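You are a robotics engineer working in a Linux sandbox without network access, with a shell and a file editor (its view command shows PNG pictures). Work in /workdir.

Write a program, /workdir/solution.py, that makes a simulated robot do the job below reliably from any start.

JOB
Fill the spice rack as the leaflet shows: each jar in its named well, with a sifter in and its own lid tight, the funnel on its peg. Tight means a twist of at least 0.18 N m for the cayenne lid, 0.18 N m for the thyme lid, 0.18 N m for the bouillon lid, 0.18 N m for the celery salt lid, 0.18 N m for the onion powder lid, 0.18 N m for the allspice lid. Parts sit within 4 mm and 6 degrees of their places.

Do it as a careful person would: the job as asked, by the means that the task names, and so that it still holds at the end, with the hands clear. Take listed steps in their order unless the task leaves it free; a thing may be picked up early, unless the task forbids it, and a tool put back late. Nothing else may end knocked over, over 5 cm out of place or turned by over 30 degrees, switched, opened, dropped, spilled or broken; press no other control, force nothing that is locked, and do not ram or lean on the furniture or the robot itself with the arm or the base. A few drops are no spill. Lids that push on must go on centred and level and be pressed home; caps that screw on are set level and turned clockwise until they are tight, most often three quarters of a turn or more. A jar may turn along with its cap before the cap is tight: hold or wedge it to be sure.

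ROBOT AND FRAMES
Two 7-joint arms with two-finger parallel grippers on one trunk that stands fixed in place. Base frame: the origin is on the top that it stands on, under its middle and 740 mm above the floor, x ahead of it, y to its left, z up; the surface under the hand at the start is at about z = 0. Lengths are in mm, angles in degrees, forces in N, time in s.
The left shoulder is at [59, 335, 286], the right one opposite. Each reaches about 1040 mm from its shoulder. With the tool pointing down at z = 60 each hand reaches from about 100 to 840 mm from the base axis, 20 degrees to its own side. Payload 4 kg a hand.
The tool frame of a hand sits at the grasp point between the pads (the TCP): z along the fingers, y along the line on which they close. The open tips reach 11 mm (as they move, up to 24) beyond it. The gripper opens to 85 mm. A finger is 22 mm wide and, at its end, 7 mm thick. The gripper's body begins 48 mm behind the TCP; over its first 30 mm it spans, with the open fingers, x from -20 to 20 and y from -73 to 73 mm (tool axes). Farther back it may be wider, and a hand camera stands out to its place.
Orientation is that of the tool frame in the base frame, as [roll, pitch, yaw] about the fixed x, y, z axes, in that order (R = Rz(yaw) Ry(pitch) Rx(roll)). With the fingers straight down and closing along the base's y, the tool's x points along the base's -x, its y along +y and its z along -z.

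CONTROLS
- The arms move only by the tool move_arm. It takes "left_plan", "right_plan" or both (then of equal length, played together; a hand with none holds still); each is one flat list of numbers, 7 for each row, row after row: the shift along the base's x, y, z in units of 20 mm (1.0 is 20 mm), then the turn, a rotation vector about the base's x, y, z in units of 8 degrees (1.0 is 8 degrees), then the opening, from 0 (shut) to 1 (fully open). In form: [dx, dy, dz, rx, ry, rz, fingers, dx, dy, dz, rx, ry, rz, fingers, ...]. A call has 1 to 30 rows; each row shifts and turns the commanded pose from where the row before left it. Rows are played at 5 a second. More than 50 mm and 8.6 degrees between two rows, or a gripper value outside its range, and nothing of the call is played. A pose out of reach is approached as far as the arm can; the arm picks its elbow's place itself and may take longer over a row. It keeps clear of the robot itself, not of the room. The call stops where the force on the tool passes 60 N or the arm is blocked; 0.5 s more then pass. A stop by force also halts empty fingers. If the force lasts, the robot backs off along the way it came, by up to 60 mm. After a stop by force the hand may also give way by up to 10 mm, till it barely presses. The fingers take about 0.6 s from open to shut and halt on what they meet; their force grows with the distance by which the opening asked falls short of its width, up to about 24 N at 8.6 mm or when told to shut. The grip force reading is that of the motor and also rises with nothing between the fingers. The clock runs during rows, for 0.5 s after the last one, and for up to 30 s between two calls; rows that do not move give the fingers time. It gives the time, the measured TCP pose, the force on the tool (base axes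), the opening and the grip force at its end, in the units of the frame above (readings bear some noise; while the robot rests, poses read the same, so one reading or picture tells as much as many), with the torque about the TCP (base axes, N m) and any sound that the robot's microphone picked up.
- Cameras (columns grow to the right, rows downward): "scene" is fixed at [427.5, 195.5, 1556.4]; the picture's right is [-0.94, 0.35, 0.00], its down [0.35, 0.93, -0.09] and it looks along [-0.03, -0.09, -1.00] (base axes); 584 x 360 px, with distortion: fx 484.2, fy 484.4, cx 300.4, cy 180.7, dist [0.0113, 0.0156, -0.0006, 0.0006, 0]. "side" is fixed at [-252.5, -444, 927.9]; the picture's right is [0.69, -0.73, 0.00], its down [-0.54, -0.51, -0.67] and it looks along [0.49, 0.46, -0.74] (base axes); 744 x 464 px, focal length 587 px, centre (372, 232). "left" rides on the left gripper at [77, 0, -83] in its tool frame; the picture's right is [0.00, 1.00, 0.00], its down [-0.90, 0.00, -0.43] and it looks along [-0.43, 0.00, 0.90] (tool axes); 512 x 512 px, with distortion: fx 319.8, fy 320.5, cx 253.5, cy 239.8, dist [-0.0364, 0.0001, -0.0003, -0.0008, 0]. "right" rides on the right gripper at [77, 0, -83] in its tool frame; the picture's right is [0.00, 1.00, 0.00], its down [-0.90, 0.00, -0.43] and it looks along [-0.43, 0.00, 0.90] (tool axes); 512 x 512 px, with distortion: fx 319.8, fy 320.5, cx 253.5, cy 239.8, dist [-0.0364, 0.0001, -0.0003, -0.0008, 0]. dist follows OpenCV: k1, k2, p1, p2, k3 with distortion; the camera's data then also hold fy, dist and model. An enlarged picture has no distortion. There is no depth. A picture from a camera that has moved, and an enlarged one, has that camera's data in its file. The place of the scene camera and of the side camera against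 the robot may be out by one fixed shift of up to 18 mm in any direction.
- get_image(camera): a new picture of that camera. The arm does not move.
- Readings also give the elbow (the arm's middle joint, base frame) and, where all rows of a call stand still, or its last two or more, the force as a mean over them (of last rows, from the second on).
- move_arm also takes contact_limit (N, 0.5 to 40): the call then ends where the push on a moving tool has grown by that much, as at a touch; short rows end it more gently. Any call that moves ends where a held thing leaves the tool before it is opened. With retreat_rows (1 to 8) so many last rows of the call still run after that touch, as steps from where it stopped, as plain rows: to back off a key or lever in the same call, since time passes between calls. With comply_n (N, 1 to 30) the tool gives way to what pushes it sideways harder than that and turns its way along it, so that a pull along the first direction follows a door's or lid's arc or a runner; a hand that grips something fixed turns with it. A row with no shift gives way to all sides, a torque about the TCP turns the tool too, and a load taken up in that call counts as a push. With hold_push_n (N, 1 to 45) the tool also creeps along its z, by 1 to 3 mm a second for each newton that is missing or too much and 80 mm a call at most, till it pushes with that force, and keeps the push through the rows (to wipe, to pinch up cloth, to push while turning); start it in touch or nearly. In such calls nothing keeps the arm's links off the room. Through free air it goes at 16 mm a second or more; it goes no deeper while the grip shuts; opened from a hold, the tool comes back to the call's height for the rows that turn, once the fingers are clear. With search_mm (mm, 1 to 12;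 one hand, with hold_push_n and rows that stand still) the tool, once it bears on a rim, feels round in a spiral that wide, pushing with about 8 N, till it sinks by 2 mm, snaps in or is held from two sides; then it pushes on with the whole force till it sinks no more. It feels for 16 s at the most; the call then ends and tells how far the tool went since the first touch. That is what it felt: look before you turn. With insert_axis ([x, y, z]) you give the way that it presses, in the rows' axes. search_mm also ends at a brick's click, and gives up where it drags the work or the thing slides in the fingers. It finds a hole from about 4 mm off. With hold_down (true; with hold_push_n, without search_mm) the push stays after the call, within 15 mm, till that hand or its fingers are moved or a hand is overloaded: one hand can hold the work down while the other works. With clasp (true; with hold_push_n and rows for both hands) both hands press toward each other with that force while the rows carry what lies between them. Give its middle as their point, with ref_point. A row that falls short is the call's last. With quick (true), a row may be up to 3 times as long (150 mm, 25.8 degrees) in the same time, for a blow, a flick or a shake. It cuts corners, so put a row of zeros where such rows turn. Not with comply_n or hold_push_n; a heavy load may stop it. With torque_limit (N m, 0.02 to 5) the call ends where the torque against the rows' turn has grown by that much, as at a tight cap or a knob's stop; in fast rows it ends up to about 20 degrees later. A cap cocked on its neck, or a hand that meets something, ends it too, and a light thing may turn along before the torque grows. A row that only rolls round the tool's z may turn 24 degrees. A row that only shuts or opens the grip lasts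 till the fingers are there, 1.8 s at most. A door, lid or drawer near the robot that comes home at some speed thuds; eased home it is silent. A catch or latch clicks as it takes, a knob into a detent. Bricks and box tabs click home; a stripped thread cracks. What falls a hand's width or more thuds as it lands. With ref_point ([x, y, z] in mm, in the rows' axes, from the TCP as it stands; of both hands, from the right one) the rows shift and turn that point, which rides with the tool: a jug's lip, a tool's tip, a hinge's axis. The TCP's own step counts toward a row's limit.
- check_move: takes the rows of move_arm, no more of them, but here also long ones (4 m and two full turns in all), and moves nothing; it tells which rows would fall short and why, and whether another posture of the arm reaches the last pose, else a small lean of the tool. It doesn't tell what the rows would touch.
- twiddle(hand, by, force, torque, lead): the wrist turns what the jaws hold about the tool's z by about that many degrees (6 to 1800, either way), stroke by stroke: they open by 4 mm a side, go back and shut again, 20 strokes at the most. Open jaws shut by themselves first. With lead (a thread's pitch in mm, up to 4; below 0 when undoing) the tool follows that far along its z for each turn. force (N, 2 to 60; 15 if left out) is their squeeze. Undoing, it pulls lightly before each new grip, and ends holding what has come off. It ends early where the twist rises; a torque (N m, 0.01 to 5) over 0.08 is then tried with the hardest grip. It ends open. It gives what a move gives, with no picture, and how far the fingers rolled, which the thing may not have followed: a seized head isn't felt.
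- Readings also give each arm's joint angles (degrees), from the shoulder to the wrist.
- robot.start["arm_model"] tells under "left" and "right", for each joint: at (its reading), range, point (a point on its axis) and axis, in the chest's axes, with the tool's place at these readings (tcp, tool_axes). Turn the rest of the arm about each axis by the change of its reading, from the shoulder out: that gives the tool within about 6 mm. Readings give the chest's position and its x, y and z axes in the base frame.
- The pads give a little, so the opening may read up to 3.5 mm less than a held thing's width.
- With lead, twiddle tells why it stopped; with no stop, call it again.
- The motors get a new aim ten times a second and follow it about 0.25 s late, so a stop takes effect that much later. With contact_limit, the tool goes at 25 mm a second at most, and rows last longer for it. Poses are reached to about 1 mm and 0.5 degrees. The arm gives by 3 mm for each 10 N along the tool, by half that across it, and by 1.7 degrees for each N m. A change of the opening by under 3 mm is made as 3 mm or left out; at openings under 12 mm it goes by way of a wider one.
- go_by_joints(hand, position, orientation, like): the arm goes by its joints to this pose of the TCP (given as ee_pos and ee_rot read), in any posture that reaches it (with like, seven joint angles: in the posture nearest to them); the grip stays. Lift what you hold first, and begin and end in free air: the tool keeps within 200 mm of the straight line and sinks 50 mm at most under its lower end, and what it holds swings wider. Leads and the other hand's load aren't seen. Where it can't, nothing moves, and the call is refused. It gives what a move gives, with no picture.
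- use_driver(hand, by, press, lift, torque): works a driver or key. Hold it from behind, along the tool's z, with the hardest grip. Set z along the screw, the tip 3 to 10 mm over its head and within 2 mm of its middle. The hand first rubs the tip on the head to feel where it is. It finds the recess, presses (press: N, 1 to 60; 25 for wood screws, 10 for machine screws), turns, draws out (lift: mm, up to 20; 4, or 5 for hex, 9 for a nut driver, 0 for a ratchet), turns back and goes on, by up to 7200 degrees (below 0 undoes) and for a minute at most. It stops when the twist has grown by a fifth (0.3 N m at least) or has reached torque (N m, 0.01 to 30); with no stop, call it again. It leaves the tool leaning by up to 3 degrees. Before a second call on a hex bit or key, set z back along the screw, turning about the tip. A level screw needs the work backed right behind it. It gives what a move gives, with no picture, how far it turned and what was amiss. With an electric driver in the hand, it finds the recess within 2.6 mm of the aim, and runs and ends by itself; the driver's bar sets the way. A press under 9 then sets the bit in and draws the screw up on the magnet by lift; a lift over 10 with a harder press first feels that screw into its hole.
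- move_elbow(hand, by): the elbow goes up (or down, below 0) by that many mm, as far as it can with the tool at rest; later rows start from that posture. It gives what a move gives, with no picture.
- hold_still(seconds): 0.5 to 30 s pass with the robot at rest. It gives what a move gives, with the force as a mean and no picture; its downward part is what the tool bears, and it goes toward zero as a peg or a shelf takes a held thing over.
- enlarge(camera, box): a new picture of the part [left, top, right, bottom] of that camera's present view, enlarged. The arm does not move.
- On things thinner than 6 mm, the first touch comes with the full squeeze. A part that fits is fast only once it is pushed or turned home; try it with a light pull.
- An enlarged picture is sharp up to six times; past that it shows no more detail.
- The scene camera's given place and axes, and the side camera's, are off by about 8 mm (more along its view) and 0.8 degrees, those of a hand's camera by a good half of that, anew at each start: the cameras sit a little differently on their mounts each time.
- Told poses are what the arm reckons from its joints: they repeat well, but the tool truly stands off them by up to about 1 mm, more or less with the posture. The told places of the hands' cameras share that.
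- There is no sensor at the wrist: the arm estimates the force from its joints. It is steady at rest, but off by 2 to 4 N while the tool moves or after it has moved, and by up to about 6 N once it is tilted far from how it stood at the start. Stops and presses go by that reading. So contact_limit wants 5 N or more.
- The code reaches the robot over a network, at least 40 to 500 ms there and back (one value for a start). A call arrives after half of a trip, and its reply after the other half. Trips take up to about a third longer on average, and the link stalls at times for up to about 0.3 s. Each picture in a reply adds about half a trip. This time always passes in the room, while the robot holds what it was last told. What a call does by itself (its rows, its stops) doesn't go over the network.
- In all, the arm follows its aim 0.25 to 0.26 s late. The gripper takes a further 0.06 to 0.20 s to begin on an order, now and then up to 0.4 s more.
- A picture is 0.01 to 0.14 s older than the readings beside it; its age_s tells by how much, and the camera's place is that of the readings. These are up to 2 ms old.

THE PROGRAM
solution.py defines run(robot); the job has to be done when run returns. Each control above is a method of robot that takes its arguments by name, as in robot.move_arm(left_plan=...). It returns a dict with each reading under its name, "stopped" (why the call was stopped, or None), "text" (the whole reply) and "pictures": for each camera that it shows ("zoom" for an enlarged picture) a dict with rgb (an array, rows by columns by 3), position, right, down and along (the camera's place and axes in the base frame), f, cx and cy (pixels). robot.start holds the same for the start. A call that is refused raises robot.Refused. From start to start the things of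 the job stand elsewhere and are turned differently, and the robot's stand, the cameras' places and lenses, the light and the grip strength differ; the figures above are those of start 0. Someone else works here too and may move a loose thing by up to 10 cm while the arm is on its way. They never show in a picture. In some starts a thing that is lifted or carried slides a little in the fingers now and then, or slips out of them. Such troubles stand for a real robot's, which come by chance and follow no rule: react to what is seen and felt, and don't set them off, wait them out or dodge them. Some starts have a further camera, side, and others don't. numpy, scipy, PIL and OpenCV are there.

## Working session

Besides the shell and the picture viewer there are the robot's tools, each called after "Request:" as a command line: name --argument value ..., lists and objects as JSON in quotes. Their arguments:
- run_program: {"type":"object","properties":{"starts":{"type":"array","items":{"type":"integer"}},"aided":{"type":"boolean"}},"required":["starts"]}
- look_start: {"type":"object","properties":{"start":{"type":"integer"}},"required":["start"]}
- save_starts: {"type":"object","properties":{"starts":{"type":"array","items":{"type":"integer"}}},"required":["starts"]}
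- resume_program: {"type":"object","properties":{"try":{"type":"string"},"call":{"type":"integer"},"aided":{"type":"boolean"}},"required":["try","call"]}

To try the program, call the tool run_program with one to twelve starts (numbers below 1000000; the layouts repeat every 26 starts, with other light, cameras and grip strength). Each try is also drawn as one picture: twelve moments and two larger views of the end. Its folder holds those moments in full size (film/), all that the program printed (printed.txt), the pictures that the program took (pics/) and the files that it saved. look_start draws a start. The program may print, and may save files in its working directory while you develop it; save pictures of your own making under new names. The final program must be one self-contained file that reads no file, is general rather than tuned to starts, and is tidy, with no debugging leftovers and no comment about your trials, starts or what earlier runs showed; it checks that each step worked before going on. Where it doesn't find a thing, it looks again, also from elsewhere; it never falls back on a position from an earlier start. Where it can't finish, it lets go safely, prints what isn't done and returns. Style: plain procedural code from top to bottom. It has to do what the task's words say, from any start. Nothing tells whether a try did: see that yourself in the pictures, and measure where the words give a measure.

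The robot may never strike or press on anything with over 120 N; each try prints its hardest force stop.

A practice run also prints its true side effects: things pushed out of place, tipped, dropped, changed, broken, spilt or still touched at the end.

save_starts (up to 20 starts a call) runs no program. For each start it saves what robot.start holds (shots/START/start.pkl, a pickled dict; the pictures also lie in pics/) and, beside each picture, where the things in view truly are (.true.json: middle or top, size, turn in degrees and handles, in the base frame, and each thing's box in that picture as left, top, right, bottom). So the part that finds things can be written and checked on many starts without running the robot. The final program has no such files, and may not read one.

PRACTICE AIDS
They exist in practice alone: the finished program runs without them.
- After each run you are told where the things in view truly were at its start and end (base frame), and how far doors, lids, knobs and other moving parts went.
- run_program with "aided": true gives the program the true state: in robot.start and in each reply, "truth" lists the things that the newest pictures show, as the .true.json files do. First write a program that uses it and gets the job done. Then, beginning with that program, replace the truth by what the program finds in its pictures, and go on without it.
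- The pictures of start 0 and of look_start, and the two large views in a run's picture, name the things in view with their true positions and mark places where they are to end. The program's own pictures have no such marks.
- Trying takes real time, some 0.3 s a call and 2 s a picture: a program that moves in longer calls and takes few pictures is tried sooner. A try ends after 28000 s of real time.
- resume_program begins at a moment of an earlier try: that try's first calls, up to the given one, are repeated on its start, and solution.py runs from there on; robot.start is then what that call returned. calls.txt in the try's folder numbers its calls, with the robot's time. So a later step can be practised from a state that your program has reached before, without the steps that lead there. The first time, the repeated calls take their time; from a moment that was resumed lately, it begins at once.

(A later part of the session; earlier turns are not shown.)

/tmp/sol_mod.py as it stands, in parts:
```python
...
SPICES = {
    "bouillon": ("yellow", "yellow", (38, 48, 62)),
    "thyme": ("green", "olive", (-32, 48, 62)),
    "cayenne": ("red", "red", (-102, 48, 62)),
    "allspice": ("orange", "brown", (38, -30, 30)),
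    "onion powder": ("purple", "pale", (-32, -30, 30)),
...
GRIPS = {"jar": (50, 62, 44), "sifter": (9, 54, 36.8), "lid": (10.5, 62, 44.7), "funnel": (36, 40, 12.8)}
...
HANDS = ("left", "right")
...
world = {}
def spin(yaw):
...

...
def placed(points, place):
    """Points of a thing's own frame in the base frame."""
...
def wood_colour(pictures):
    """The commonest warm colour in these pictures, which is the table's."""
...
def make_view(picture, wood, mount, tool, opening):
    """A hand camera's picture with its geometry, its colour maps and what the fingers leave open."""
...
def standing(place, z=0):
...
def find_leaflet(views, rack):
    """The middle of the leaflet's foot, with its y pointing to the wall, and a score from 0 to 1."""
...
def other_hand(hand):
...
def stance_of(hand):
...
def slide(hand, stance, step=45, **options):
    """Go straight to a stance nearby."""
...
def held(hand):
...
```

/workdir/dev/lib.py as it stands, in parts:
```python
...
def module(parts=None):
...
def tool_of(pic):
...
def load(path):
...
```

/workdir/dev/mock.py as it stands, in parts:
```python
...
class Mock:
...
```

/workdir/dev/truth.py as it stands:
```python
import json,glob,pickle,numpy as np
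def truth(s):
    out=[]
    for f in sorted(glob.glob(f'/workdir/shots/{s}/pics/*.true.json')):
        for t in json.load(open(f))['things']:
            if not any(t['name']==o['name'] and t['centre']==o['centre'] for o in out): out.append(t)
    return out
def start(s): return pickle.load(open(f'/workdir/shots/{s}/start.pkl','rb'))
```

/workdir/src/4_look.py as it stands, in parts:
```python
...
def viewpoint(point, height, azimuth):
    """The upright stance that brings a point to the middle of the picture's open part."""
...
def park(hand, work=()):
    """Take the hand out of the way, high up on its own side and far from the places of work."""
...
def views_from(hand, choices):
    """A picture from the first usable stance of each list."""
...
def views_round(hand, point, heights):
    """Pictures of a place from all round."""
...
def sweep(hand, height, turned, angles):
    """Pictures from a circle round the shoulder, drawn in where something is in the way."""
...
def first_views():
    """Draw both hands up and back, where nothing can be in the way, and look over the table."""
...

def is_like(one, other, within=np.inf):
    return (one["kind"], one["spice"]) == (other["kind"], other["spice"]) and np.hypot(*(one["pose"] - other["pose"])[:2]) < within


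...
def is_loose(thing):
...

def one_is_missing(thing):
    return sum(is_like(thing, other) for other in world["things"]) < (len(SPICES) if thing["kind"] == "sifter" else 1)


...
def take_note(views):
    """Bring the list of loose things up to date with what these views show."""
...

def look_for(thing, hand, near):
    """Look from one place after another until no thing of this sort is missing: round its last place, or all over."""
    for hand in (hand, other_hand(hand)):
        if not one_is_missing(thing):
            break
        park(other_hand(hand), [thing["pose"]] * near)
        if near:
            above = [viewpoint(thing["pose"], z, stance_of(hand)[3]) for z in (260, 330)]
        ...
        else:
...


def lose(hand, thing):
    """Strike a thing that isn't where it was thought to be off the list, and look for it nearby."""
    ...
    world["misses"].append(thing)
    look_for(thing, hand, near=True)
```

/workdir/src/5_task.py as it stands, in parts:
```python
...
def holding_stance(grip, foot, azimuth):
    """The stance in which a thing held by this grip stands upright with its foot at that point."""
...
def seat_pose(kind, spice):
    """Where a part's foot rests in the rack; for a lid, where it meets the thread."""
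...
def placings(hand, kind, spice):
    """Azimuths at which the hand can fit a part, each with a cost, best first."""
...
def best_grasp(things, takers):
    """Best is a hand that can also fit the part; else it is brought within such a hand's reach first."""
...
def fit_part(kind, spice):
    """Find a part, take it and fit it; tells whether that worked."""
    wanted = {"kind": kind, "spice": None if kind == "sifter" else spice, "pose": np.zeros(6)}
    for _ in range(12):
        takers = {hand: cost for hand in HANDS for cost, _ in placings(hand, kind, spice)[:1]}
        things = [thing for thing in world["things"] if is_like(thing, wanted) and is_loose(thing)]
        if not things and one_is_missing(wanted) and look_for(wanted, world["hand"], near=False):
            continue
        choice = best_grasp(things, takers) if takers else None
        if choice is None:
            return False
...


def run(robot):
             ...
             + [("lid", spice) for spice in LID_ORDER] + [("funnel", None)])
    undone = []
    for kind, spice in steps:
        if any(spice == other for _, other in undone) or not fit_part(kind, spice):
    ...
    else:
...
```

View /workdir/v/a.png

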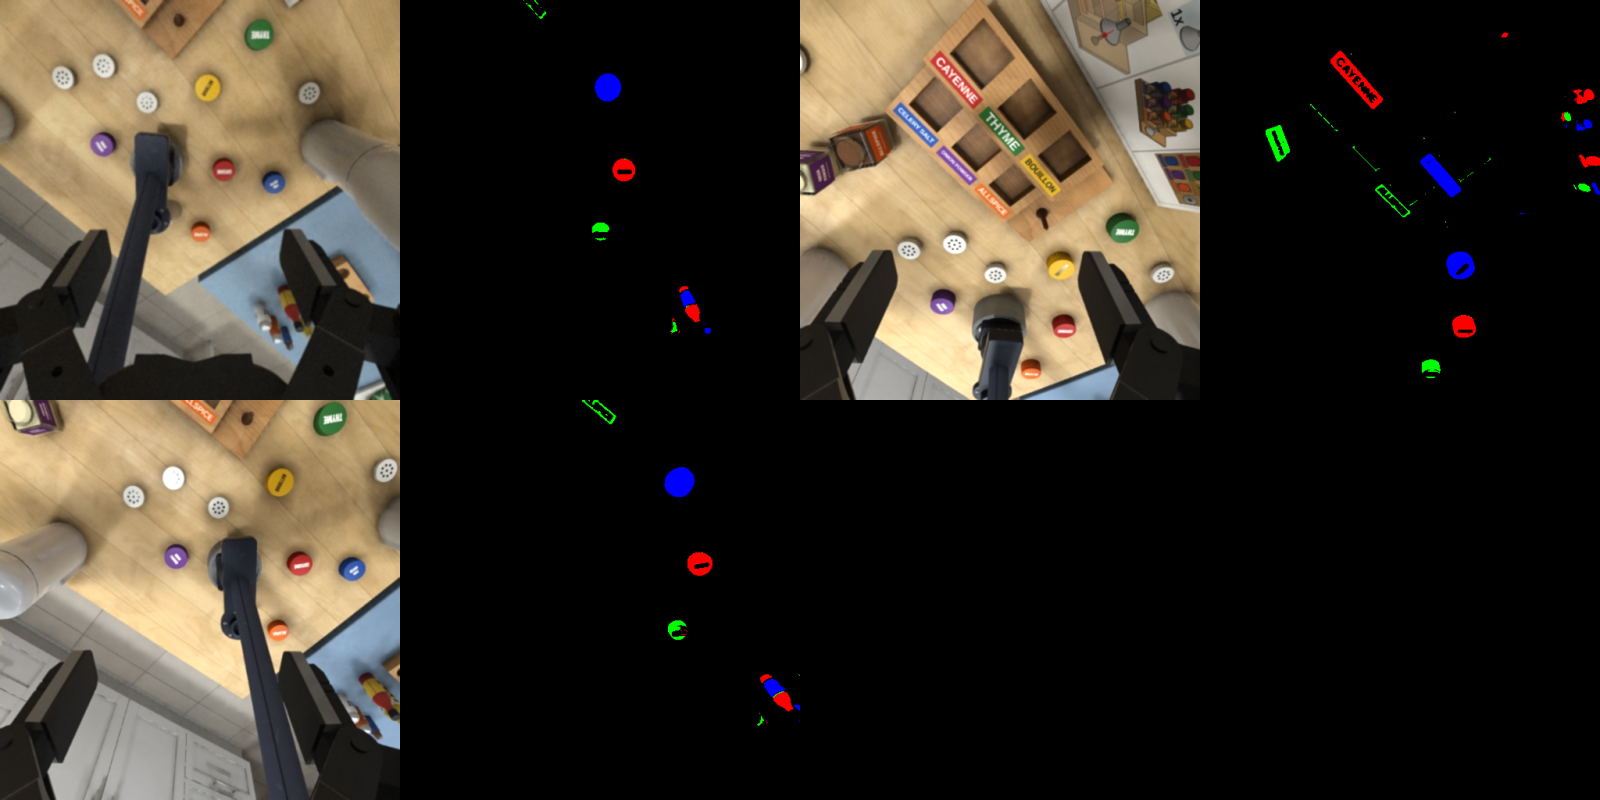

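```bash
cd /workdir; python3 - <<'E'
p='src/4_look.py'; s=open(p).read()
a=s.index('def look_for('); b=s.index('def lose(')
s=s[:a]+'''def look_for(sorts, hand, near=None):
    """Look from one place after another, round a place or all over, until none of these sorts is missing."""
    for hand in (hand, other_hand(hand)):
        if not any(map(one_is_missing, sorts)):
            break
        if near is None:
            park(other_hand(hand))
            views = itertools.chain(sweep(hand, 300, -90, (135, 100, 65, 30, -5, -40, -70, -100, -130)),
                                    sweep(hand, 330, 0, (-130, -100, -65, -30, 5, 40, 75, 110)))
        else:
            park(other_hand(hand), [near])
            above = [viewpoint(near, z, stance_of(hand)[3]) for z in (260, 330)]
            views = itertools.chain(views_from(hand, [above]), views_round(hand, near, (300,) * 4))
        for view in views:
            take_note([view])
            if not any(map(one_is_missing, sorts)):
                break


'''+s[b:]
s=s.replace('look_for(thing, hand, near=True)','look_for([thing], hand, thing["pose"])')
s=s.replace('''def is_like(one, other, within=np.inf):
    return (one["kind"], one["spice"]) == (other["kind"], other["spice"]) and np.hypot(*(one["pose"] - other["pose"])[:2]) < within
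''','''def sort_for(kind, spice):
    """The sort of thing that a step needs; the sifters are all alike."""
    return {"kind": kind, "spice": None if kind == "sifter" else spice}


def is_like(one, other, within=None):
    alike = (one["kind"], one["spice"]) == (other["kind"], other["spice"])
    return alike and (within is None or np.hypot(*(one["pose"] - other["pose"])[:2]) < within)
''')
s=s.replace('''def one_is_missing(thing):
    return sum(is_like(thing, other) for other in world["things"]) < (len(SPICES) if thing["kind"] == "sifter" else 1)''','''def one_is_missing(sort):
    return sum(is_like(sort, thing) for thing in world["things"]) < (len(SPICES) if sort["kind"] == "sifter" else 1)''')
open(p,'w').write(s)
p='src/5_task.py'; s=open(p).read()
s=s.replace('look_for(thing, hand, near=True)','look_for([thing], hand, thing["pose"])')
s=s.replace('''    wanted = {"kind": kind, "spice": None if kind == "sifter" else spice, "pose": np.zeros(6)}
    for _ in range(12):
        takers = {hand: cost for hand in HANDS for cost, _ in placings(hand, kind, spice)[:1]}
        things = [thing for thing in world["things"] if is_like(thing, wanted) and is_loose(thing)]
        if not things and one_is_missing(wanted) and look_for(wanted, world["hand"], near=False):
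            continue
        choice = best_grasp(things, takers) if takers else None
''','''    sort = sort_for(kind, spice)
    for _ in range(12):
        if not any(is_like(thing, sort) for thing in filter(is_loose, world["things"])):
            look_for([sort], world["hand"])
        things = [thing for thing in filter(is_loose, world["things"]) if is_like(thing, sort)]
        takers = {hand: cost for hand in HANDS for cost, _ in placings(hand, kind, spice)[:1]}
        choice = best_grasp(things, takers) if takers else None
''')
s=s.replace('''    undone = []
''','''    look_for([sort_for(*step) for step in steps], world["hand"])
    undone = []
''')
open(p,'w').write(s)
E
cat > dev/mocktask.py <<'E'
from lib import *
from truth import *
from mock import Mock
import time,os
S=module();np.set_printoptions(precision=0,suppress=True,linewidth=200)
W=S.world;verbose=len(sys.argv)==2
def note(*a):
    if verbose: print(W['readings']['t'],*a)
    if a[0]=='take' and a[4][4]!=0: print('   leaned',*a[1:])
S.note=note
def bearings(n):
    st=start(n);T=truth(n);rk=[t for t in T if 'rack' in t['name']][0];rp=np.array((*rk['centre'][:2],rk['yaw']),float)
    f=f'/tmp/leaf{n}.npy'
    if not os.path.exists(f):
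        vs=[S.make_view(st['pictures'][h],S.wood_colour([st['pictures'][h]]),np.zeros(6),tool_of(st['pictures'][h]),85) for h in S.HANDS]
        sc,l=S.find_leaflet(vs,rp)
        if sc<.25:
            away=rp[2]+(0 if (S.spin(rp[2])@[0,1,0])[:2]@rp[:2]>0 else 180);l=np.array([*S.placed((0,100,0),(*rp[:2],away))[:2],away])
        if os.path.exists(f'/tmp/w{n}.pkl'): l=pickle.load(open(f'/tmp/w{n}.pkl','rb'))['leaflet']
        np.save(f,l)
    S.first_views();W.update(rack=rp,leaflet=np.load(f))
    for t in T:
        if 'rack' in t['name']: continue
        kind=t['name'].split()[-1];sp=' '.join(t['name'].split()[:-1]) if kind in('jar','lid') else None
        W['things'].append(dict(kind=kind,spice=sp,hand=None,seat=None,failed=[],pose=S.standing((*t['centre'][:2],t['yaw']))))
    if os.path.exists(f'/tmp/w{n}.pkl'): W['things']=pickle.load(open(f'/tmp/w{n}.pkl','rb'))['things']
    if n==20: W['things'].append(dict(kind='lid',spice='allspice',hand=None,seat=None,failed=[],pose=S.standing((-170,-101,0))))
    W['ground']=[t['pose'][:2] for t in W['things']]
    return True
S.snapshot=lambda h:None
S.take_note=lambda v:None
S.locate=lambda v,t:t['pose']
S.look_for=lambda *a:None
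S.holds=lambda h,k:True
S.take_aim=lambda h,t,sp:S.seat_pose(t['kind'],sp)
def insert(h,t,seat,az,n): S.slide(h,S.holding_stance(t['grip'],seat,az));return True
S.insert=insert
def tighten(h,l):
    s=S.stance_of(h);S.set_fingers(h,60);S.slide(h,s-[0,0,5,60,0]);return True
S.tighten=tighten
S.measure=lambda v,k,sp,p,d,r:(p,1)
_t=S.travel
def travel(h,g):
    ok=_t(h,g)
    if not ok: print('   NO TRAVEL',h,np.array(g),'from',S.stance_of(h),S.held(h) and S.held(h)['kind'])
    return ok
S.travel=travel
_s=S.set_down
def set_down(h,t,tk):
    p=t['pose'][:2].copy();_s(h,t,tk);print('   relay',h,t['kind'],t['spice'],p,'->',t['pose'][:2],t['hand'])
S.set_down=set_down
_sf=S.set_fingers
def set_fingers(h,o):
    _sf(h,o)
S.set_fingers=set_fingers
_r=S.reading
def reading(h,n):
    if n=='grip_width' and S.held(h): return np.array(S.GRIPS[S.held(h)['kind']][2])
    return _r(h,n)
S.reading=reading
for n in map(int,sys.argv[1:]):
    t=time.time();m=Mock(n);S.get_bearings=lambda:bearings(n);print('== layout',n);S.run(m);print('   t',m.r['t'],'calls',m.calls,'cpu',round(time.time()-t))
E
cd dev; timeout 500 python3 mocktask.py 25
```

```text
== layout 25
13.1 take jar bouillon left [166. 359.  68. 351. -35.]
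   leaned jar bouillon left [166. 359.  68. 351. -35.]
   NO TRAVEL left [ 455. -248.  117.   60.  -35.] from [192. 355. 115.  -9. -35.] jar
   NO TRAVEL left [ 397. -281.  117.  180.  -35.] from [192. 355. 115.  -9. -35.] jar
   NO TRAVEL left [ 436. -243.  117.   90.  -35.] from [192. 355. 115.  -9. -35.] jar
   NO TRAVEL left [ 405. -273.  117.   60.  -35.] from [192. 355. 115.  -9. -35.] jar
   NO TRAVEL left [ 352. -287.  117.  150.  -35.] from [192. 355. 115.  -9. -35.] jar
   NO TRAVEL left [ 386. -268.  117.   90.  -35.] from [192. 355. 115.  -9. -35.] jar
   NO TRAVEL left [ 294. -262.  117.   30.  -35.] from [192. 355. 115.  -9. -35.] jar
   NO TRAVEL left [ 280. -248.  117.   60.  -35.] from [192. 355. 115.  -9. -35.] jar
   NO TRAVEL left [ 227. -262.  117.  150.  -35.] from [192. 355. 115.  -9. -35.] jar
   NO TRAVEL left [ 372. -306.  117.  180.  -35.] from [192. 355. 115.  -9. -35.] jar
   NO TRAVEL left [ 430. -273.  117.   60.  -35.] from [192. 355. 115.  -9. -35.] jar
   NO TRAVEL left [ 377. -287.  117.  150.  -35.] from [192. 355. 115.  -9. -35.] jar
   NO TRAVEL left [ 380. -298.  117.   60.  -35.] from [192. 355. 115.  -9. -35.] jar
   NO TRAVEL left [ 327. -312.  117.  150.  -35.] from [192. 355. 115.  -9. -35.] jar
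   NO TRAVEL left [ 361. -293.  117.   90.  -35.] from [192. 355. 115.  -9. -35.] jar
   NO TRAVEL left [ 455. -273.  117.   60.  -35.] from [192. 355. 115.  -9. -35.] jar
   NO TRAVEL left [ 397. -306.  117.  180.  -35.] from [192. 355. 115.  -9. -35.] jar
   NO TRAVEL left [ 436. -268.  117.   90.  -35.] from [192. 355. 115.  -9. -35.] jar
   NO TRAVEL left [ 294. -237.  117.   30.  -35.] from [192. 355. 115.  -9. -35.] jar
   NO TRAVEL left [ 280. -223.  117.   60.  -35.] from [192. 355. 115.  -9. -35.] jar
   NO TRAVEL left [ 227. -237.  117.  150.  -35.] from [192. 355. 115.  -9. -35.] jar
   NO TRAVEL left [ 422. -256.  117.  180.  -35.] from [192. 355. 115.  -9. -35.] jar
   NO TRAVEL left [ 480. -223.  117.   60.  -35.] from [192. 355. 115.  -9. -35.] jar
   NO TRAVEL left [ 427. -237.  117.  150.  -35.] from [192. 355. 115.  -9. -35.] jar
   NO TRAVEL left [319. 124. 117. 330. -35.] from [192. 355. 115.  -9. -35.] jar
   NO TRAVEL left [286. 105. 117. 270. -35.] from [192. 355. 115.  -9. -35.] jar
   NO TRAVEL left [305. 110. 117. 300. -35.] from [192. 355. 115.  -9. -35.] jar
   NO TRAVEL left [294. 174. 117. 330. -35.] from [192. 355. 115.  -9. -35.] jar
   NO TRAVEL left [280. 160. 117. 300. -35.] from [192. 355. 115.  -9. -35.] jar
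   NO TRAVEL left [294. 213. 117.  30. -35.] from [192. 355. 115.  -9. -35.] jar
   NO TRAVEL left [ 274. -156.  117.    0.  -35.] from [192. 355. 115.  -9. -35.] jar
   NO TRAVEL left [ 269. -137.  117.   30.  -35.] from [192. 355. 115.  -9. -35.] jar
   NO TRAVEL left [ 197. -156.  117.  180.  -35.] from [192. 355. 115.  -9. -35.] jar
   NO TRAVEL left [294. 199. 117. 330. -35.] from [192. 355. 115.  -9. -35.] jar
   NO TRAVEL left [280. 185. 117. 300. -35.] from [192. 355. 115.  -9. -35.] jar
   NO TRAVEL left [294. 238. 117.  30. -35.] from [192. 355. 115.  -9. -35.] jar
   NO TRAVEL left [ 274. -131.  117.    0.  -35.] from [192. 355. 115.  -9. -35.] jar
   NO TRAVEL left [ 269. -112.  117.   30.  -35.] from [192. 355. 115.  -9. -35.] jar
   NO TRAVEL left [ 197. -131.  117.  180.  -35.] from [192. 355. 115.  -9. -35.] jar
   NO TRAVEL left [280. 135. 117. 300. -35.] from [192. 355. 115.  -9. -35.] jar
   NO TRAVEL left [294. 149. 117. 330. -35.] from [192. 355. 115.  -9. -35.] jar
   NO TRAVEL left [261. 130. 117. 270. -35.] from [192. 355. 115.  -9. -35.] jar
   NO TRAVEL left [ 422. -281.  117.  180.  -35.] from [192. 355. 115.  -9. -35.] jar
   NO TRAVEL left [ 480. -248.  117.   60.  -35.] from [192. 355. 115.  -9. -35.] jar
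   NO TRAVEL left [ 461. -243.  117.   90.  -35.] from [192. 355. 115.  -9. -35.] jar
   NO TRAVEL left [ 405. -298.  117.   60.  -35.] from [192. 355. 115.  -9. -35.] jar
   NO TRAVEL left [ 352. -312.  117.  150.  -35.] from [192. 355. 115.  -9. -35.] jar
   NO TRAVEL left [ 386. -293.  117.   90.  -35.] from [192. 355. 115.  -9. -35.] jar
   NO TRAVEL left [ 269. -262.  117.   30.  -35.] from [192. 355. 115.  -9. -35.] jar
   NO TRAVEL left [ 255. -248.  117.   60.  -35.] from [192. 355. 115.  -9. -35.] jar
   NO TRAVEL left [ 202. -262.  117.  150.  -35.] from [192. 355. 115.  -9. -35.] jar
   NO TRAVEL left [319. 149. 117. 330. -35.] from [192. 355. 115.  -9. -35.] jar
   NO TRAVEL left [286. 130. 117. 270. -35.] from [192. 355. 115.  -9. -35.] jar
   NO TRAVEL left [305. 135. 117. 300. -35.] from [192. 355. 115.  -9. -35.] jar
   NO TRAVEL left [155. -40. 117. 300. -35.] from [192. 355. 115.  -9. -35.] jar
   NO TRAVEL left [169. -26. 117. 330. -35.] from [192. 355. 115.  -9. -35.] jar
   NO TRAVEL left [174.  -6. 117.   0. -35.] from [192. 355. 115.  -9. -35.] jar
   NO TRAVEL left [399. 319. 117.   0. -35.] from [192. 355. 115.  -9. -35.] jar
   NO TRAVEL left [394. 299. 117. 330. -35.] from [192. 355. 115.  -9. -35.] jar
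   NO TRAVEL left [361. 357. 117.  90. -35.] from [192. 355. 115.  -9. -35.] jar
   NO TRAVEL left [ 380. -323.  117.   60.  -35.] from [192. 355. 115.  -9. -35.] jar
   NO TRAVEL left [ 327. -337.  117.  150.  -35.] from [192. 355. 115.  -9. -35.] jar
   NO TRAVEL left [ 361. -318.  117.   90.  -35.] from [192. 355. 115.  -9. -35.] jar
   NO TRAVEL left [ 249. -156.  117.    0.  -35.] from [192. 355. 115.  -9. -35.] jar
   NO TRAVEL left [ 244. -137.  117.   30.  -35.] from [192. 355. 115.  -9. -35.] jar
   NO TRAVEL left [ 172. -156.  117.  180.  -35.] from [192. 355. 115.  -9. -35.] jar
   NO TRAVEL left [344. 124. 117. 330. -35.] from [192. 355. 115.  -9. -35.] jar
   NO TRAVEL left [311. 105. 117. 270. -35.] from [192. 355. 115.  -9. -35.] jar
   NO TRAVEL left [330. 110. 117. 300. -35.] from [192. 355. 115.  -9. -35.] jar
   NO TRAVEL left [ 269. -162.  117.   30.  -35.] from [192. 355. 115.  -9. -35.] jar
   NO TRAVEL left [ 197. -181.  117.  180.  -35.] from [192. 355. 115.  -9. -35.] jar
   NO TRAVEL left [ 255. -148.  117.   60.  -35.] from [192. 355. 115.  -9. -35.] jar
   NO TRAVEL left [294. 124. 117. 330. -35.] from [192. 355. 115.  -9. -35.] jar
   NO TRAVEL left [299. 144. 117.   0. -35.] from [192. 355. 115.  -9. -35.] jar
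   NO TRAVEL left [261. 105. 117. 270. -35.] from [192. 355. 115.  -9. -35.] jar
   NO TRAVEL left [180. -15. 117. 300. -35.] from [192. 355. 115.  -9. -35.] jar
   NO TRAVEL left [161. -20. 117. 270. -35.] from [192. 355. 115.  -9. -35.] jar
   NO TRAVEL left [194.  38. 117.  30. -35.] from [192. 355. 115.  -9. -35.] jar
   NO TRAVEL left [ 249. -131.  117.    0.  -35.] from [192. 355. 115.  -9. -35.] jar
   NO TRAVEL left [ 244. -112.  117.   30.  -35.] from [192. 355. 115.  -9. -35.] jar
   NO TRAVEL left [ 172. -131.  117.  180.  -35.] from [192. 355. 115.  -9. -35.] jar
   NO TRAVEL left [ 294. -212.  117.   30.  -35.] from [192. 355. 115.  -9. -35.] jar
   NO TRAVEL left [ 280. -198.  117.   60.  -35.] from [192. 355. 115.  -9. -35.] jar
   NO TRAVEL left [ 227. -212.  117.  150.  -35.] from [192. 355. 115.  -9. -35.] jar
   NO TRAVEL left [380. 327. 117.  60. -35.] from [192. 355. 115.  -9. -35.] jar
   NO TRAVEL left [394. 274. 117. 330. -35.] from [192. 355. 115.  -9. -35.] jar
   NO TRAVEL left [380. 260. 117. 300. -35.] from [192. 355. 115.  -9. -35.] jar
   NO TRAVEL left [ 430. -298.  117.   60.  -35.] from [192. 355. 115.  -9. -35.] jar
   NO TRAVEL left [ 377. -312.  117.  150.  -35.] from [192. 355. 115.  -9. -35.] jar
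   NO TRAVEL left [ 411. -293.  117.   90.  -35.] from [192. 355. 115.  -9. -35.] jar
   NO TRAVEL left [255. -40. 117. 300. -35.] from [192. 355. 115.  -9. -35.] jar
   NO TRAVEL left [236. -45. 117. 270. -35.] from [192. 355. 115.  -9. -35.] jar
   NO TRAVEL left [269. -26. 117. 330. -35.] from [192. 355. 115.  -9. -35.] jar
   NO TRAVEL left [386. 357. 117.  90. -35.] from [192. 355. 115.  -9. -35.] jar
   NO TRAVEL left [419. 338. 117.  30. -35.] from [192. 355. 115.  -9. -35.] jar
   NO TRAVEL left [419. 299. 117. 330. -35.] from [192. 355. 115.  -9. -35.] jar
   NO TRAVEL left [ 402. -312.  117.  150.  -35.] from [192. 355. 115.  -9. -35.] jar
   NO TRAVEL left [ 436. -293.  117.   90.  -35.] from [192. 355. 115.  -9. -35.] jar
   NO TRAVEL left [ 455. -298.  117.   60.  -35.] from [192. 355. 115.  -9. -35.] jar
   NO TRAVEL left [194. 288. 117.  30. -35.] from [192. 355. 115.  -9. -35.] jar
   NO TRAVEL left [161. 230. 117. 270. -35.] from [192. 355. 115.  -9. -35.] jar
   NO TRAVEL left [180. 235. 117. 300. -35.] from [192. 355. 115.  -9. -35.] jar
   NO TRAVEL left [ 422. -306.  117.  180.  -35.] from [192. 355. 115.  -9. -35.] jar
   NO TRAVEL left [ 461. -268.  117.   90.  -35.] from [192. 355. 115.  -9. -35.] jar
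   NO TRAVEL left [ 427. -287.  117.  150.  -35.] from [192. 355. 115.  -9. -35.] jar
   NO TRAVEL left [230. -40. 117. 300. -35.] from [192. 355. 115.  -9. -35.] jar
   NO TRAVEL left [211. -45. 117. 270. -35.] from [192. 355. 115.  -9. -35.] jar
   NO TRAVEL left [244. -26. 117. 330. -35.] from [192. 355. 115.  -9. -35.] jar
   NO TRAVEL left [269. 199. 117. 330. -35.] from [192. 355. 115.  -9. -35.] jar
   NO TRAVEL left [274. 219. 117.   0. -35.] from [192. 355. 115.  -9. -35.] jar
   NO TRAVEL left [255. 252. 117.  60. -35.] from [192. 355. 115.  -9. -35.] jar
   NO TRAVEL left [ 269. -237.  117.   30.  -35.] from [192. 355. 115.  -9. -35.] jar
   NO TRAVEL left [ 255. -223.  117.   60.  -35.] from [192. 355. 115.  -9. -35.] jar
   NO TRAVEL left [ 202. -237.  117.  150.  -35.] from [192. 355. 115.  -9. -35.] jar
   NO TRAVEL left [ 274. -106.  117.    0.  -35.] from [192. 355. 115.  -9. -35.] jar
   NO TRAVEL left [ 197. -106.  117.  180.  -35.] from [192. 355. 115.  -9. -35.] jar
   NO TRAVEL left [269. -87. 117.  30. -35.] from [192. 355. 115.  -9. -35.] jar
   NO TRAVEL left [255. -15. 117. 300. -35.] from [192. 355. 115.  -9. -35.] jar
   NO TRAVEL left [236. -20. 117. 270. -35.] from [192. 355. 115.  -9. -35.] jar
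   NO TRAVEL left [269.  -1. 117. 330. -35.] from [192. 355. 115.  -9. -35.] jar
   NO TRAVEL left [180. -40. 117. 300. -35.] from [192. 355. 115.  -9. -35.] jar
   NO TRAVEL left [161. -45. 117. 270. -35.] from [192. 355. 115.  -9. -35.] jar
   NO TRAVEL left [194. -26. 117. 330. -35.] from [192. 355. 115.  -9. -35.] jar
   NO TRAVEL left [ 224. -131.  117.    0.  -35.] from [192. 355. 115.  -9. -35.] jar
   NO TRAVEL left [ 219. -112.  117.   30.  -35.] from [192. 355. 115.  -9. -35.] jar
   NO TRAVEL left [ 147. -131.  117.  180.  -35.] from [192. 355. 115.  -9. -35.] jar
   NO TRAVEL left [286. 155. 117. 270. -35.] from [192. 355. 115.  -9. -35.] jar
   NO TRAVEL left [305. 160. 117. 300. -35.] from [192. 355. 115.  -9. -35.] jar
   NO TRAVEL left [319. 174. 117. 330. -35.] from [192. 355. 115.  -9. -35.] jar
   NO TRAVEL left [ 380. -348.  117.   60.  -35.] from [192. 355. 115.  -9. -35.] jar
   NO TRAVEL left [ 327. -362.  117.  150.  -35.] from [192. 355. 115.  -9. -35.] jar
   NO TRAVEL left [386. 332. 117.  90. -35.] from [192. 355. 115.  -9. -35.] jar
   NO TRAVEL left [405. 327. 117.  60. -35.] from [192. 355. 115.  -9. -35.] jar
   NO TRAVEL left [419. 313. 117.  30. -35.] from [192. 355. 115.  -9. -35.] jar
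   NO TRAVEL left [ 199. -131.  117.    0.  -35.] from [192. 355. 115.  -9. -35.] jar
   NO TRAVEL left [ 127. -151.  117.  210.  -35.] from [192. 355. 115.  -9. -35.] jar
   NO TRAVEL left [ 122. -131.  117.  180.  -35.] from [192. 355. 115.  -9. -35.] jar
   NO TRAVEL left [255. -65. 117. 300. -35.] from [192. 355. 115.  -9. -35.] jar
   NO TRAVEL left [236. -70. 117. 270. -35.] from [192. 355. 115.  -9. -35.] jar
   NO TRAVEL left [269. -51. 117. 330. -35.] from [192. 355. 115.  -9. -35.] jar
   NO TRAVEL left [ 224. -156.  117.    0.  -35.] from [192. 355. 115.  -9. -35.] jar
   NO TRAVEL left [ 147. -156.  117.  180.  -35.] from [192. 355. 115.  -9. -35.] jar
   NO TRAVEL left [ 219. -137.  117.   30.  -35.] from [192. 355. 115.  -9. -35.] jar
   NO TRAVEL left [319. 224. 117. 330. -35.] from [192. 355. 115.  -9. -35.] jar
   NO TRAVEL left [305. 210. 117. 300. -35.] from [192. 355. 115.  -9. -35.] jar
   NO TRAVEL left [286. 205. 117. 270. -35.] from [192. 355. 115.  -9. -35.] jar
   NO TRAVEL left [ 222. -206.  117.  180.  -35.] from [192. 355. 115.  -9. -35.] jar
   NO TRAVEL left [ 294. -187.  117.   30.  -35.] from [192. 355. 115.  -9. -35.] jar
   NO TRAVEL left [ 280. -173.  117.   60.  -35.] from [192. 355. 115.  -9. -35.] jar
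   NO TRAVEL left [452.  24. 117. 210. -35.] from [192. 355. 115.  -9. -35.] jar
   NO TRAVEL left [447.  44. 117. 180. -35.] from [192. 355. 115.  -9. -35.] jar
   NO TRAVEL left [486.  82. 117.  90. -35.] from [192. 355. 115.  -9. -35.] jar
   NO TRAVEL left [452.  49. 117. 210. -35.] from [192. 355. 115.  -9. -35.] jar
   NO TRAVEL left [486. 107. 117.  90. -35.] from [192. 355. 115.  -9. -35.] jar
   NO TRAVEL left [ 199. -156.  117.    0.  -35.] from [192. 355. 115.  -9. -35.] jar
   NO TRAVEL left [ 122. -156.  117.  180.  -35.] from [192. 355. 115.  -9. -35.] jar
   NO TRAVEL left [ 194. -137.  117.   30.  -35.] from [192. 355. 115.  -9. -35.] jar
   NO TRAVEL left [ 269. -187.  117.   30.  -35.] from [192. 355. 115.  -9. -35.] jar
   NO TRAVEL left [ 197. -206.  117.  180.  -35.] from [192. 355. 115.  -9. -35.] jar
   NO TRAVEL left [ 255. -173.  117.   60.  -35.] from [192. 355. 115.  -9. -35.] jar
   NO TRAVEL left [ 447. -281.  117.  180.  -35.] from [192. 355. 115.  -9. -35.] jar
   NO TRAVEL left [ 452. -262.  117.  150.  -35.] from [192. 355. 115.  -9. -35.] jar
   NO TRAVEL left [ 486. -243.  117.   90.  -35.] from [192. 355. 115.  -9. -35.] jar
   NO TRAVEL left [ 222. -181.  117.  180.  -35.] from [192. 355. 115.  -9. -35.] jar
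   NO TRAVEL left [ 294. -162.  117.   30.  -35.] from [192. 355. 115.  -9. -35.] jar
   NO TRAVEL left [ 280. -148.  117.   60.  -35.] from [192. 355. 115.  -9. -35.] jar
   NO TRAVEL left [ 447. -256.  117.  180.  -35.] from [192. 355. 115.  -9. -35.] jar
   NO TRAVEL left [ 452. -237.  117.  150.  -35.] from [192. 355. 115.  -9. -35.] jar
   NO TRAVEL left [ 486. -218.  117.   90.  -35.] from [192. 355. 115.  -9. -35.] jar
   NO TRAVEL left [294. 224. 117. 330. -35.] from [192. 355. 115.  -9. -35.] jar
   NO TRAVEL left [280. 210. 117. 300. -35.] from [192. 355. 115.  -9. -35.] jar
   NO TRAVEL left [261. 205. 117. 270. -35.] from [192. 355. 115.  -9. -35.] jar
   NO TRAVEL left [205. -40. 117. 300. -35.] from [192. 355. 115.  -9. -35.] jar
   NO TRAVEL left [186. -45. 117. 270. -35.] from [192. 355. 115.  -9. -35.] jar
   NO TRAVEL left [219. -26. 117. 330. -35.] from [192. 355. 115.  -9. -35.] jar
   NO TRAVEL left [186. -20. 117. 270. -35.] from [192. 355. 115.  -9. -35.] jar
   NO TRAVEL left [205. -15. 117. 300. -35.] from [192. 355. 115.  -9. -35.] jar
   NO TRAVEL left [166. -15. 117. 240. -35.] from [192. 355. 115.  -9. -35.] jar
< truncated lines 182-571 >
...60. -35.] from [192. 355. 115.  -9. -35.] jar
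   NO TRAVEL left [294. 388. 117.  30. -35.] from [192. 355. 115.  -9. -35.] jar
   NO TRAVEL left [299. 369. 117.   0. -35.] from [192. 355. 115.  -9. -35.] jar
   NO TRAVEL left [280. 402. 117.  60. -35.] from [192. 355. 115.  -9. -35.] jar
   NO TRAVEL left [444. 338. 117.  30. -35.] from [192. 355. 115.  -9. -35.] jar
   NO TRAVEL left [411. 357. 117.  90. -35.] from [192. 355. 115.  -9. -35.] jar
   NO TRAVEL left [430. 285. 117. 300. -35.] from [192. 355. 115.  -9. -35.] jar
   NO TRAVEL left [330. 377. 117.  60. -35.] from [192. 355. 115.  -9. -35.] jar
   NO TRAVEL left [330. 310. 117. 300. -35.] from [192. 355. 115.  -9. -35.] jar
   NO TRAVEL left [319. 388. 117.  30. -35.] from [192. 355. 115.  -9. -35.] jar
   relay left jar bouillon [154. 361.] -> [154. 361.] left
32.2 take jar thyme left [338. 406.  72.   9.   0.]
   NO TRAVEL left [338. 406. 182.   9.   0.] from [192. 355. 115.  -9. -35.] jar
32.2 take jar thyme left [338. 406.  72.  99.   0.]
   NO TRAVEL left [338. 406. 182.  99.   0.] from [192. 355. 115.  -9. -35.] jar
32.2 take jar thyme left [338. 406.  72. 279.   0.]
   NO TRAVEL left [338. 406. 182. 279.   0.] from [192. 355. 115.  -9. -35.] jar
32.2 take jar thyme left [343. 406.  71.   9. -15.]
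   leaned jar thyme left [343. 406.  71.   9. -15.]
   NO TRAVEL left [371. 411. 178.   9. -15.] from [192. 355. 115.  -9. -35.] jar
32.2 take jar thyme left [347. 407.  70.   9. -25.]
   leaned jar thyme left [347. 407.  70.   9. -25.]
   NO TRAVEL left [393. 414. 170.   9. -25.] from [192. 355. 115.  -9. -35.] jar
32.2 take jar thyme left [337. 411.  71.  99. -15.]
   leaned jar thyme left [337. 411.  71.  99. -15.]
   NO TRAVEL left [332. 439. 178.  99. -15.] from [192. 355. 115.  -9. -35.] jar
32.2 take jar thyme left [339. 400.  71. 279. -15.]
   leaned jar thyme left [339. 400.  71. 279. -15.]
   NO TRAVEL left [343. 372. 178. 279. -15.] from [192. 355. 115.  -9. -35.] jar
32.2 take jar thyme left [339. 400.  71.  99.  15.]
   leaned jar thyme left [339. 400.  71.  99.  15.]
   NO TRAVEL left [343. 372. 178.  99.  15.] from [192. 355. 115.  -9. -35.] jar
32.2 take jar thyme left [337. 411.  71. 279.  15.]
   leaned jar thyme left [337. 411.  71. 279.  15.]
   NO TRAVEL left [332. 439. 178. 279.  15.] from [192. 355. 115.  -9. -35.] jar
32.2 take jar thyme left [336. 415.  70.  99. -25.]
   leaned jar thyme left [336. 415.  70.  99. -25.]
   NO TRAVEL left [329. 461. 170.  99. -25.] from [192. 355. 115.  -9. -35.] jar
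32.2 take jar thyme left [350. 407.  68.   9. -35.]
   leaned jar thyme left [350. 407.  68.   9. -35.]
   NO TRAVEL left [413. 417. 158.   9. -35.] from [192. 355. 115.  -9. -35.] jar
32.2 take jar thyme left [339. 396.  70. 279. -25.]
   leaned jar thyme left [339. 396.  70. 279. -25.]
   NO TRAVEL left [346. 350. 170. 279. -25.] from [192. 355. 115.  -9. -35.] jar
32.2 take jar cayenne left [454. 142.  72. 297.   0.]
   NO TRAVEL left [454. 142. 182. 297.   0.] from [192. 355. 115.  -9. -35.] jar
32.2 take jar cayenne left [454. 142.  72.  27.   0.]
   NO TRAVEL left [454. 142. 182.  27.   0.] from [192. 355. 115.  -9. -35.] jar
32.2 take jar cayenne left [454. 142.  72. 117.   0.]
   NO TRAVEL left [454. 142. 182. 117.   0.] from [192. 355. 115.  -9. -35.] jar
32.2 take jar cayenne right [454. 142.  72. 117.   0.]
   NO TRAVEL left [244. 516. 380.  45.   0.] from [192. 355. 115.  -9. -35.] jar
   NO TRAVEL left [149. 576. 380.  70.   0.] from [192. 355. 115.  -9. -35.] jar
   NO TRAVEL left [122. 501. 380.  70.   0.] from [192. 355. 115.  -9. -35.] jar
   NO TRAVEL left [ 37. 591. 380.  95.   0.] from [192. 355. 115.  -9. -35.] jar
   NO TRAVEL left [ 44. 511. 380.  95.   0.] from [192. 355. 115.  -9. -35.] jar
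   NO TRAVEL left [187. 459. 380.  45.   0.] from [192. 355. 115.  -9. -35.] jar
   NO TRAVEL left [229. 394. 380.  20.   0.] from [192. 355. 115.  -9. -35.] jar
   NO TRAVEL left [304. 421. 380.  20.   0.] from [192. 355. 115.  -9. -35.] jar
   NO TRAVEL left [237. 301. 380. -10.   0.] from [192. 355. 115.  -9. -35.] jar
   NO TRAVEL left [207. 229. 380. -35.   0.] from [192. 355. 115.  -9. -35.] jar
   NO TRAVEL left [316. 287. 380. -10.   0.] from [192. 355. 115.  -9. -35.] jar
   NO TRAVEL left [273. 183. 380. -35.   0.] from [192. 355. 115.  -9. -35.] jar
50.9 check jar cayenne [0. 0. 0. 0. 0. 0.] 1
50.9 take jar allspice right [168. 184.  72. 108.   0.]
   NO TRAVEL left [ 37. 591. 380.  95.   0.] from [192. 355. 115.  -9. -35.] jar
   NO TRAVEL left [149. 576. 380.  70.   0.] from [192. 355. 115.  -9. -35.] jar
   NO TRAVEL left [ 44. 511. 380.  95.   0.] from [192. 355. 115.  -9. -35.] jar
   NO TRAVEL left [244. 516. 380.  45.   0.] from [192. 355. 115.  -9. -35.] jar
   NO TRAVEL left [122. 501. 380.  70.   0.] from [192. 355. 115.  -9. -35.] jar
   NO TRAVEL left [187. 459. 380.  45.   0.] from [192. 355. 115.  -9. -35.] jar
   NO TRAVEL left [304. 421. 380.  20.   0.] from [192. 355. 115.  -9. -35.] jar
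   NO TRAVEL left [229. 394. 380.  20.   0.] from [192. 355. 115.  -9. -35.] jar
   NO TRAVEL left [316. 287. 380. -10.   0.] from [192. 355. 115.  -9. -35.] jar
   NO TRAVEL left [237. 301. 380. -10.   0.] from [192. 355. 115.  -9. -35.] jar
   NO TRAVEL left [207. 229. 380. -35.   0.] from [192. 355. 115.  -9. -35.] jar
66.8 check jar allspice [0. 0. 0. 0. 0. 0.] 1
66.8 take jar onion powder right [230. 312.  72.  45.   0.]
   NO TRAVEL left [ 37. 591. 380.  95.   0.] from [192. 355. 115.  -9. -35.] jar
   NO TRAVEL left [149. 576. 380.  70.   0.] from [192. 355. 115.  -9. -35.] jar
   NO TRAVEL left [ 44. 511. 380.  95.   0.] from [192. 355. 115.  -9. -35.] jar
   NO TRAVEL left [122. 501. 380.  70.   0.] from [192. 355. 115.  -9. -35.] jar
   NO TRAVEL left [244. 516. 380.  45.   0.] from [192. 355. 115.  -9. -35.] jar
   NO TRAVEL left [187. 459. 380.  45.   0.] from [192. 355. 115.  -9. -35.] jar
   NO TRAVEL left [273. 183. 380. -35.   0.] from [192. 355. 115.  -9. -35.] jar
   NO TRAVEL left [304. 421. 380.  20.   0.] from [192. 355. 115.  -9. -35.] jar
   NO TRAVEL left [316. 287. 380. -10.   0.] from [192. 355. 115.  -9. -35.] jar
   NO TRAVEL left [207. 229. 380. -35.   0.] from [192. 355. 115.  -9. -35.] jar
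   NO TRAVEL left [229. 394. 380.  20.   0.] from [192. 355. 115.  -9. -35.] jar
   NO TRAVEL left [237. 301. 380. -10.   0.] from [192. 355. 115.  -9. -35.] jar
   NO TRAVEL right [230. 312. 182.  45.   0.] from [343. -96. 144.   6.  -0.] None
66.8 take jar onion powder right [230. 312.  72. 135.   0.]
   NO TRAVEL left [ 37. 591. 380.  95.   0.] from [192. 355. 115.  -9. -35.] jar
   NO TRAVEL left [149. 576. 380.  70.   0.] from [192. 355. 115.  -9. -35.] jar
   NO TRAVEL left [ 44. 511. 380.  95.   0.] from [192. 355. 115.  -9. -35.] jar
   NO TRAVEL left [122. 501. 380.  70.   0.] from [192. 355. 115.  -9. -35.] jar
   NO TRAVEL left [244. 516. 380.  45.   0.] from [192. 355. 115.  -9. -35.] jar
   NO TRAVEL left [187. 459. 380.  45.   0.] from [192. 355. 115.  -9. -35.] jar
   NO TRAVEL left [273. 183. 380. -35.   0.] from [192. 355. 115.  -9. -35.] jar
   NO TRAVEL left [304. 421. 380.  20.   0.] from [192. 355. 115.  -9. -35.] jar
   NO TRAVEL left [316. 287. 380. -10.   0.] from [192. 355. 115.  -9. -35.] jar
   NO TRAVEL left [207. 229. 380. -35.   0.] from [192. 355. 115.  -9. -35.] jar
   NO TRAVEL left [229. 394. 380.  20.   0.] from [192. 355. 115.  -9. -35.] jar
   NO TRAVEL left [237. 301. 380. -10.   0.] from [192. 355. 115.  -9. -35.] jar
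84.5 check jar onion powder [0. 0. 0. 0. 0. 0.] 1
84.5 take jar celery salt left [429. 231.  72. 315.   0.]
102.9 check jar celery salt [0. 0. 0. 0. 0. 0.] 1
102.9 take sifter cayenne left [187. -67.  32. 285.   0.]
118.0 check sifter cayenne [0. 0. 0. 0. 0. 0.] 1
118.0 take sifter allspice left [454. 353.  32.   0.   0.]
133.1 check sifter allspice [0. 0. 0. 0. 0. 0.] 1
133.1 take sifter onion powder left [349. 217.  32. 345.   0.]
147.2 check sifter onion powder [0. 0. 0. 0. 0. 0.] 1
147.2 take sifter celery salt left [111. -91.  32. 270.   0.]
162.7 check sifter celery salt [0. 0. 0. 0. 0. 0.] 1
162.7 take lid allspice right [ 430. -406.   33.  345.    0.]
182.2 check lid allspice [0. 0. 0. 0. 0. 0.] 1
182.2 take lid onion powder right [ 284. -395.   32.  345.  -15.]
   leaned lid onion powder right [ 284. -395.   32.  345.  -15.]
   relay right lid onion powder [ 278. -394.] -> [187. -67.] None
199.6 take lid onion powder right [187. -67.  33.  60.   0.]
214.0 check lid onion powder [0. 0. 0. 0. 0. 0.] 1
214.0 take lid celery salt right [ 164. -315.   29.  345.  -35.]
   leaned lid celery salt right [ 164. -315.   29.  345.  -35.]
   relay right lid celery salt [ 152. -312.] -> [187. -67.] None
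233.8 take lid celery salt right [187. -67.  33. 420.   0.]
   NO TRAVEL right [187. -67. 143. 420.   0.] from [149.  -1. 109. 120. -35.] None
233.8 take lid celery salt right [187. -67.  33. 435.   0.]
   NO TRAVEL right [187. -67. 143. 435.   0.] from [149.  -1. 109. 120. -35.] None
233.8 take lid celery salt right [187. -67.  33. 405.   0.]
   NO TRAVEL right [187. -67. 143. 405.   0.] from [149.  -1. 109. 120. -35.] None
233.8 take lid celery salt right [187. -67.  33. 450.   0.]
   NO TRAVEL right [187. -67. 143. 450.   0.] from [149.  -1. 109. 120. -35.] None
233.8 take lid celery salt right [187. -67.  33. 390.   0.]
   NO TRAVEL right [187. -67. 143. 390.   0.] from [149.  -1. 109. 120. -35.] None
233.8 take lid celery salt right [187. -67.  33. 465.   0.]
   NO TRAVEL right [187. -67. 143. 465.   0.] from [149.  -1. 109. 120. -35.] None
233.8 take lid celery salt right [187. -67.  33. 375.   0.]
   NO TRAVEL right [187. -67. 143. 375.   0.] from [149.  -1. 109. 120. -35.] None
233.8 take lid celery salt right [187. -67.  33. 120.   0.]
   NO TRAVEL right [187. -67. 143. 120.   0.] from [149.  -1. 109. 120. -35.] None
233.8 take lid celery salt right [187. -67.  33. 360.   0.]
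   NO TRAVEL right [187. -67. 143. 360.   0.] from [149.  -1. 109. 120. -35.] None
233.8 take lid celery salt right [187. -67.  33. 135.   0.]
   NO TRAVEL right [187. -67. 143. 135.   0.] from [149.  -1. 109. 120. -35.] None
233.8 take lid celery salt right [187. -67.  33. 345.   0.]
   NO TRAVEL right [187. -67. 143. 345.   0.] from [149.  -1. 109. 120. -35.] None
233.8 take lid cayenne right [ 594. -420.   33.  345.    0.]
   NO TRAVEL right [ 594. -420.  143.  345.    0.] from [149.  -1. 109. 120. -35.] None
233.8 take lid cayenne right [ 594. -420.   33.    0.    0.]
   NO TRAVEL right [ 594. -420.  143.    0.    0.] from [149.  -1. 109. 120. -35.] None
233.8 take lid cayenne right [ 594. -420.   33.  330.    0.]
   NO TRAVEL right [ 594. -420.  143.  330.    0.] from [149.  -1. 109. 120. -35.] None
233.8 take lid cayenne right [ 594. -420.   33.   15.    0.]
   NO TRAVEL right [ 594. -420.  143.   15.    0.] from [149.  -1. 109. 120. -35.] None
233.8 take lid cayenne right [ 594. -420.   33.  315.    0.]
   NO TRAVEL right [ 594. -420.  143.  315.    0.] from [149.  -1. 109. 120. -35.] None
233.8 take lid cayenne right [ 594. -420.   33.   30.    0.]
   NO TRAVEL right [ 594. -420.  143.   30.    0.] from [149.  -1. 109. 120. -35.] None
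233.8 take lid cayenne right [ 594. -420.   33.  300.    0.]
   NO TRAVEL right [ 594. -420.  143.  300.    0.] from [149.  -1. 109. 120. -35.] None
233.8 take lid cayenne right [ 594. -420.   33.   45.    0.]
   NO TRAVEL right [ 594. -420.  143.   45.    0.] from [149.  -1. 109. 120. -35.] None
233.8 take lid cayenne right [ 594. -420.   33.   60.    0.]
   NO TRAVEL right [ 594. -420.  143.   60.    0.] from [149.  -1. 109. 120. -35.] None
233.8 take lid cayenne right [ 594. -420.   33.  285.    0.]
   NO TRAVEL right [ 594. -420.  143.  285.    0.] from [149.  -1. 109. 120. -35.] None
233.8 take lid cayenne right [ 594. -420.   33.  270.    0.]
   NO TRAVEL right [ 594. -420.  143.  270.    0.] from [149.  -1. 109. 120. -35.] None
233.8 take lid cayenne right [ 594. -420.   33.   75.    0.]
   NO TRAVEL right [ 594. -420.  143.   75.    0.] from [149.  -1. 109. 120. -35.] None
233.8 take funnel None right [207.  84.  60.  75.   0.]
   NO TRAVEL right [207.  84. 170.  75.   0.] from [149.  -1. 109. 120. -35.] None
233.8 take funnel None right [207.  84.  60.  60.   0.]
   NO TRAVEL right [207.  84. 170.  60.   0.] from [149.  -1. 109. 120. -35.] None
233.8 take funnel None right [207.  84.  60.  90.   0.]
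   NO TRAVEL right [207.  84. 170.  90.   0.] from [149.  -1. 109. 120. -35.] None
233.8 take funnel None right [207.  84.  60.  45.   0.]
   NO TRAVEL right [207.  84. 170.  45.   0.] from [149.  -1. 109. 120. -35.] None
233.8 take funnel None right [207.  84.  60. 105.   0.]
   NO TRAVEL right [207.  84. 170. 105.   0.] from [149.  -1. 109. 120. -35.] None
233.8 take funnel None right [207.  84.  60.  30.   0.]
   NO TRAVEL right [207.  84. 170.  30.   0.] from [149.  -1. 109. 120. -35.] None
233.8 take funnel None right [207.  84.  60. 120.   0.]
   NO TRAVEL right [207.  84. 170. 120.   0.] from [149.  -1. 109. 120. -35.] None
233.8 take funnel None right [207.  84.  60.  15.   0.]
   NO TRAVEL right [207.  84. 170.  15.   0.] from [149.  -1. 109. 120. -35.] None
233.8 take funnel None right [207.  84.  60. 135.   0.]
   NO TRAVEL right [207.  84. 170. 135.   0.] from [149.  -1. 109. 120. -35.] None
233.8 take funnel None right [207.  84.  60.   0.   0.]
   NO TRAVEL right [207.  84. 170.   0.   0.] from [149.  -1. 109. 120. -35.] None
233.8 take funnel None right [207.  84.  60. 150.   0.]
   NO TRAVEL right [207.  84. 170. 150.   0.] from [149.  -1. 109. 120. -35.] None
233.8 take funnel None right [207.  84.  60. 345.   0.]
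   NO TRAVEL right [207.  84. 170. 345.   0.] from [149.  -1. 109. 120. -35.] None
   NO TRAVEL right [ 244. -516.  380.  -45.    0.] from [149.  -1. 109. 120. -35.] None
   NO TRAVEL right [ 187. -459.  380.  -45.    0.] from [149.  -1. 109. 120. -35.] None
   NO TRAVEL right [ 149. -576.  380.  -70.    0.] from [149.  -1. 109. 120. -35.] None
   NO TRAVEL right [ 122. -501.  380.  -70.    0.] from [149.  -1. 109. 120. -35.] None
   NO TRAVEL right [  37. -591.  380.  -95.    0.] from [149.  -1. 109. 120. -35.] None
   NO TRAVEL right [  44. -511.  380.  -95.    0.] from [149.  -1. 109. 120. -35.] None
   NO TRAVEL right [ 304. -421.  380.  -20.    0.] from [149.  -1. 109. 120. -35.] None
   NO TRAVEL right [ 229. -394.  380.  -20.    0.] from [149.  -1. 109. 120. -35.] None
   NO TRAVEL right [ 237. -301.  380.   10.    0.] from [149.  -1. 109. 120. -35.] None
   NO TRAVEL right [ 316. -287.  380.   10.    0.] from [149.  -1. 109. 120. -35.] None
   NO TRAVEL right [ 207. -229.  380.   35.    0.] from [149.  -1. 109. 120. -35.] None
   NO TRAVEL right [ 273. -183.  380.   35.    0.] from [149.  -1. 109. 120. -35.] None
Not done: bouillon jar, thyme jar, bouillon sifter, thyme sifter, celery salt lid, bouillon lid, thyme lid, cayenne lid, funnel
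   t 233.8 calls 124 cpu 55
```

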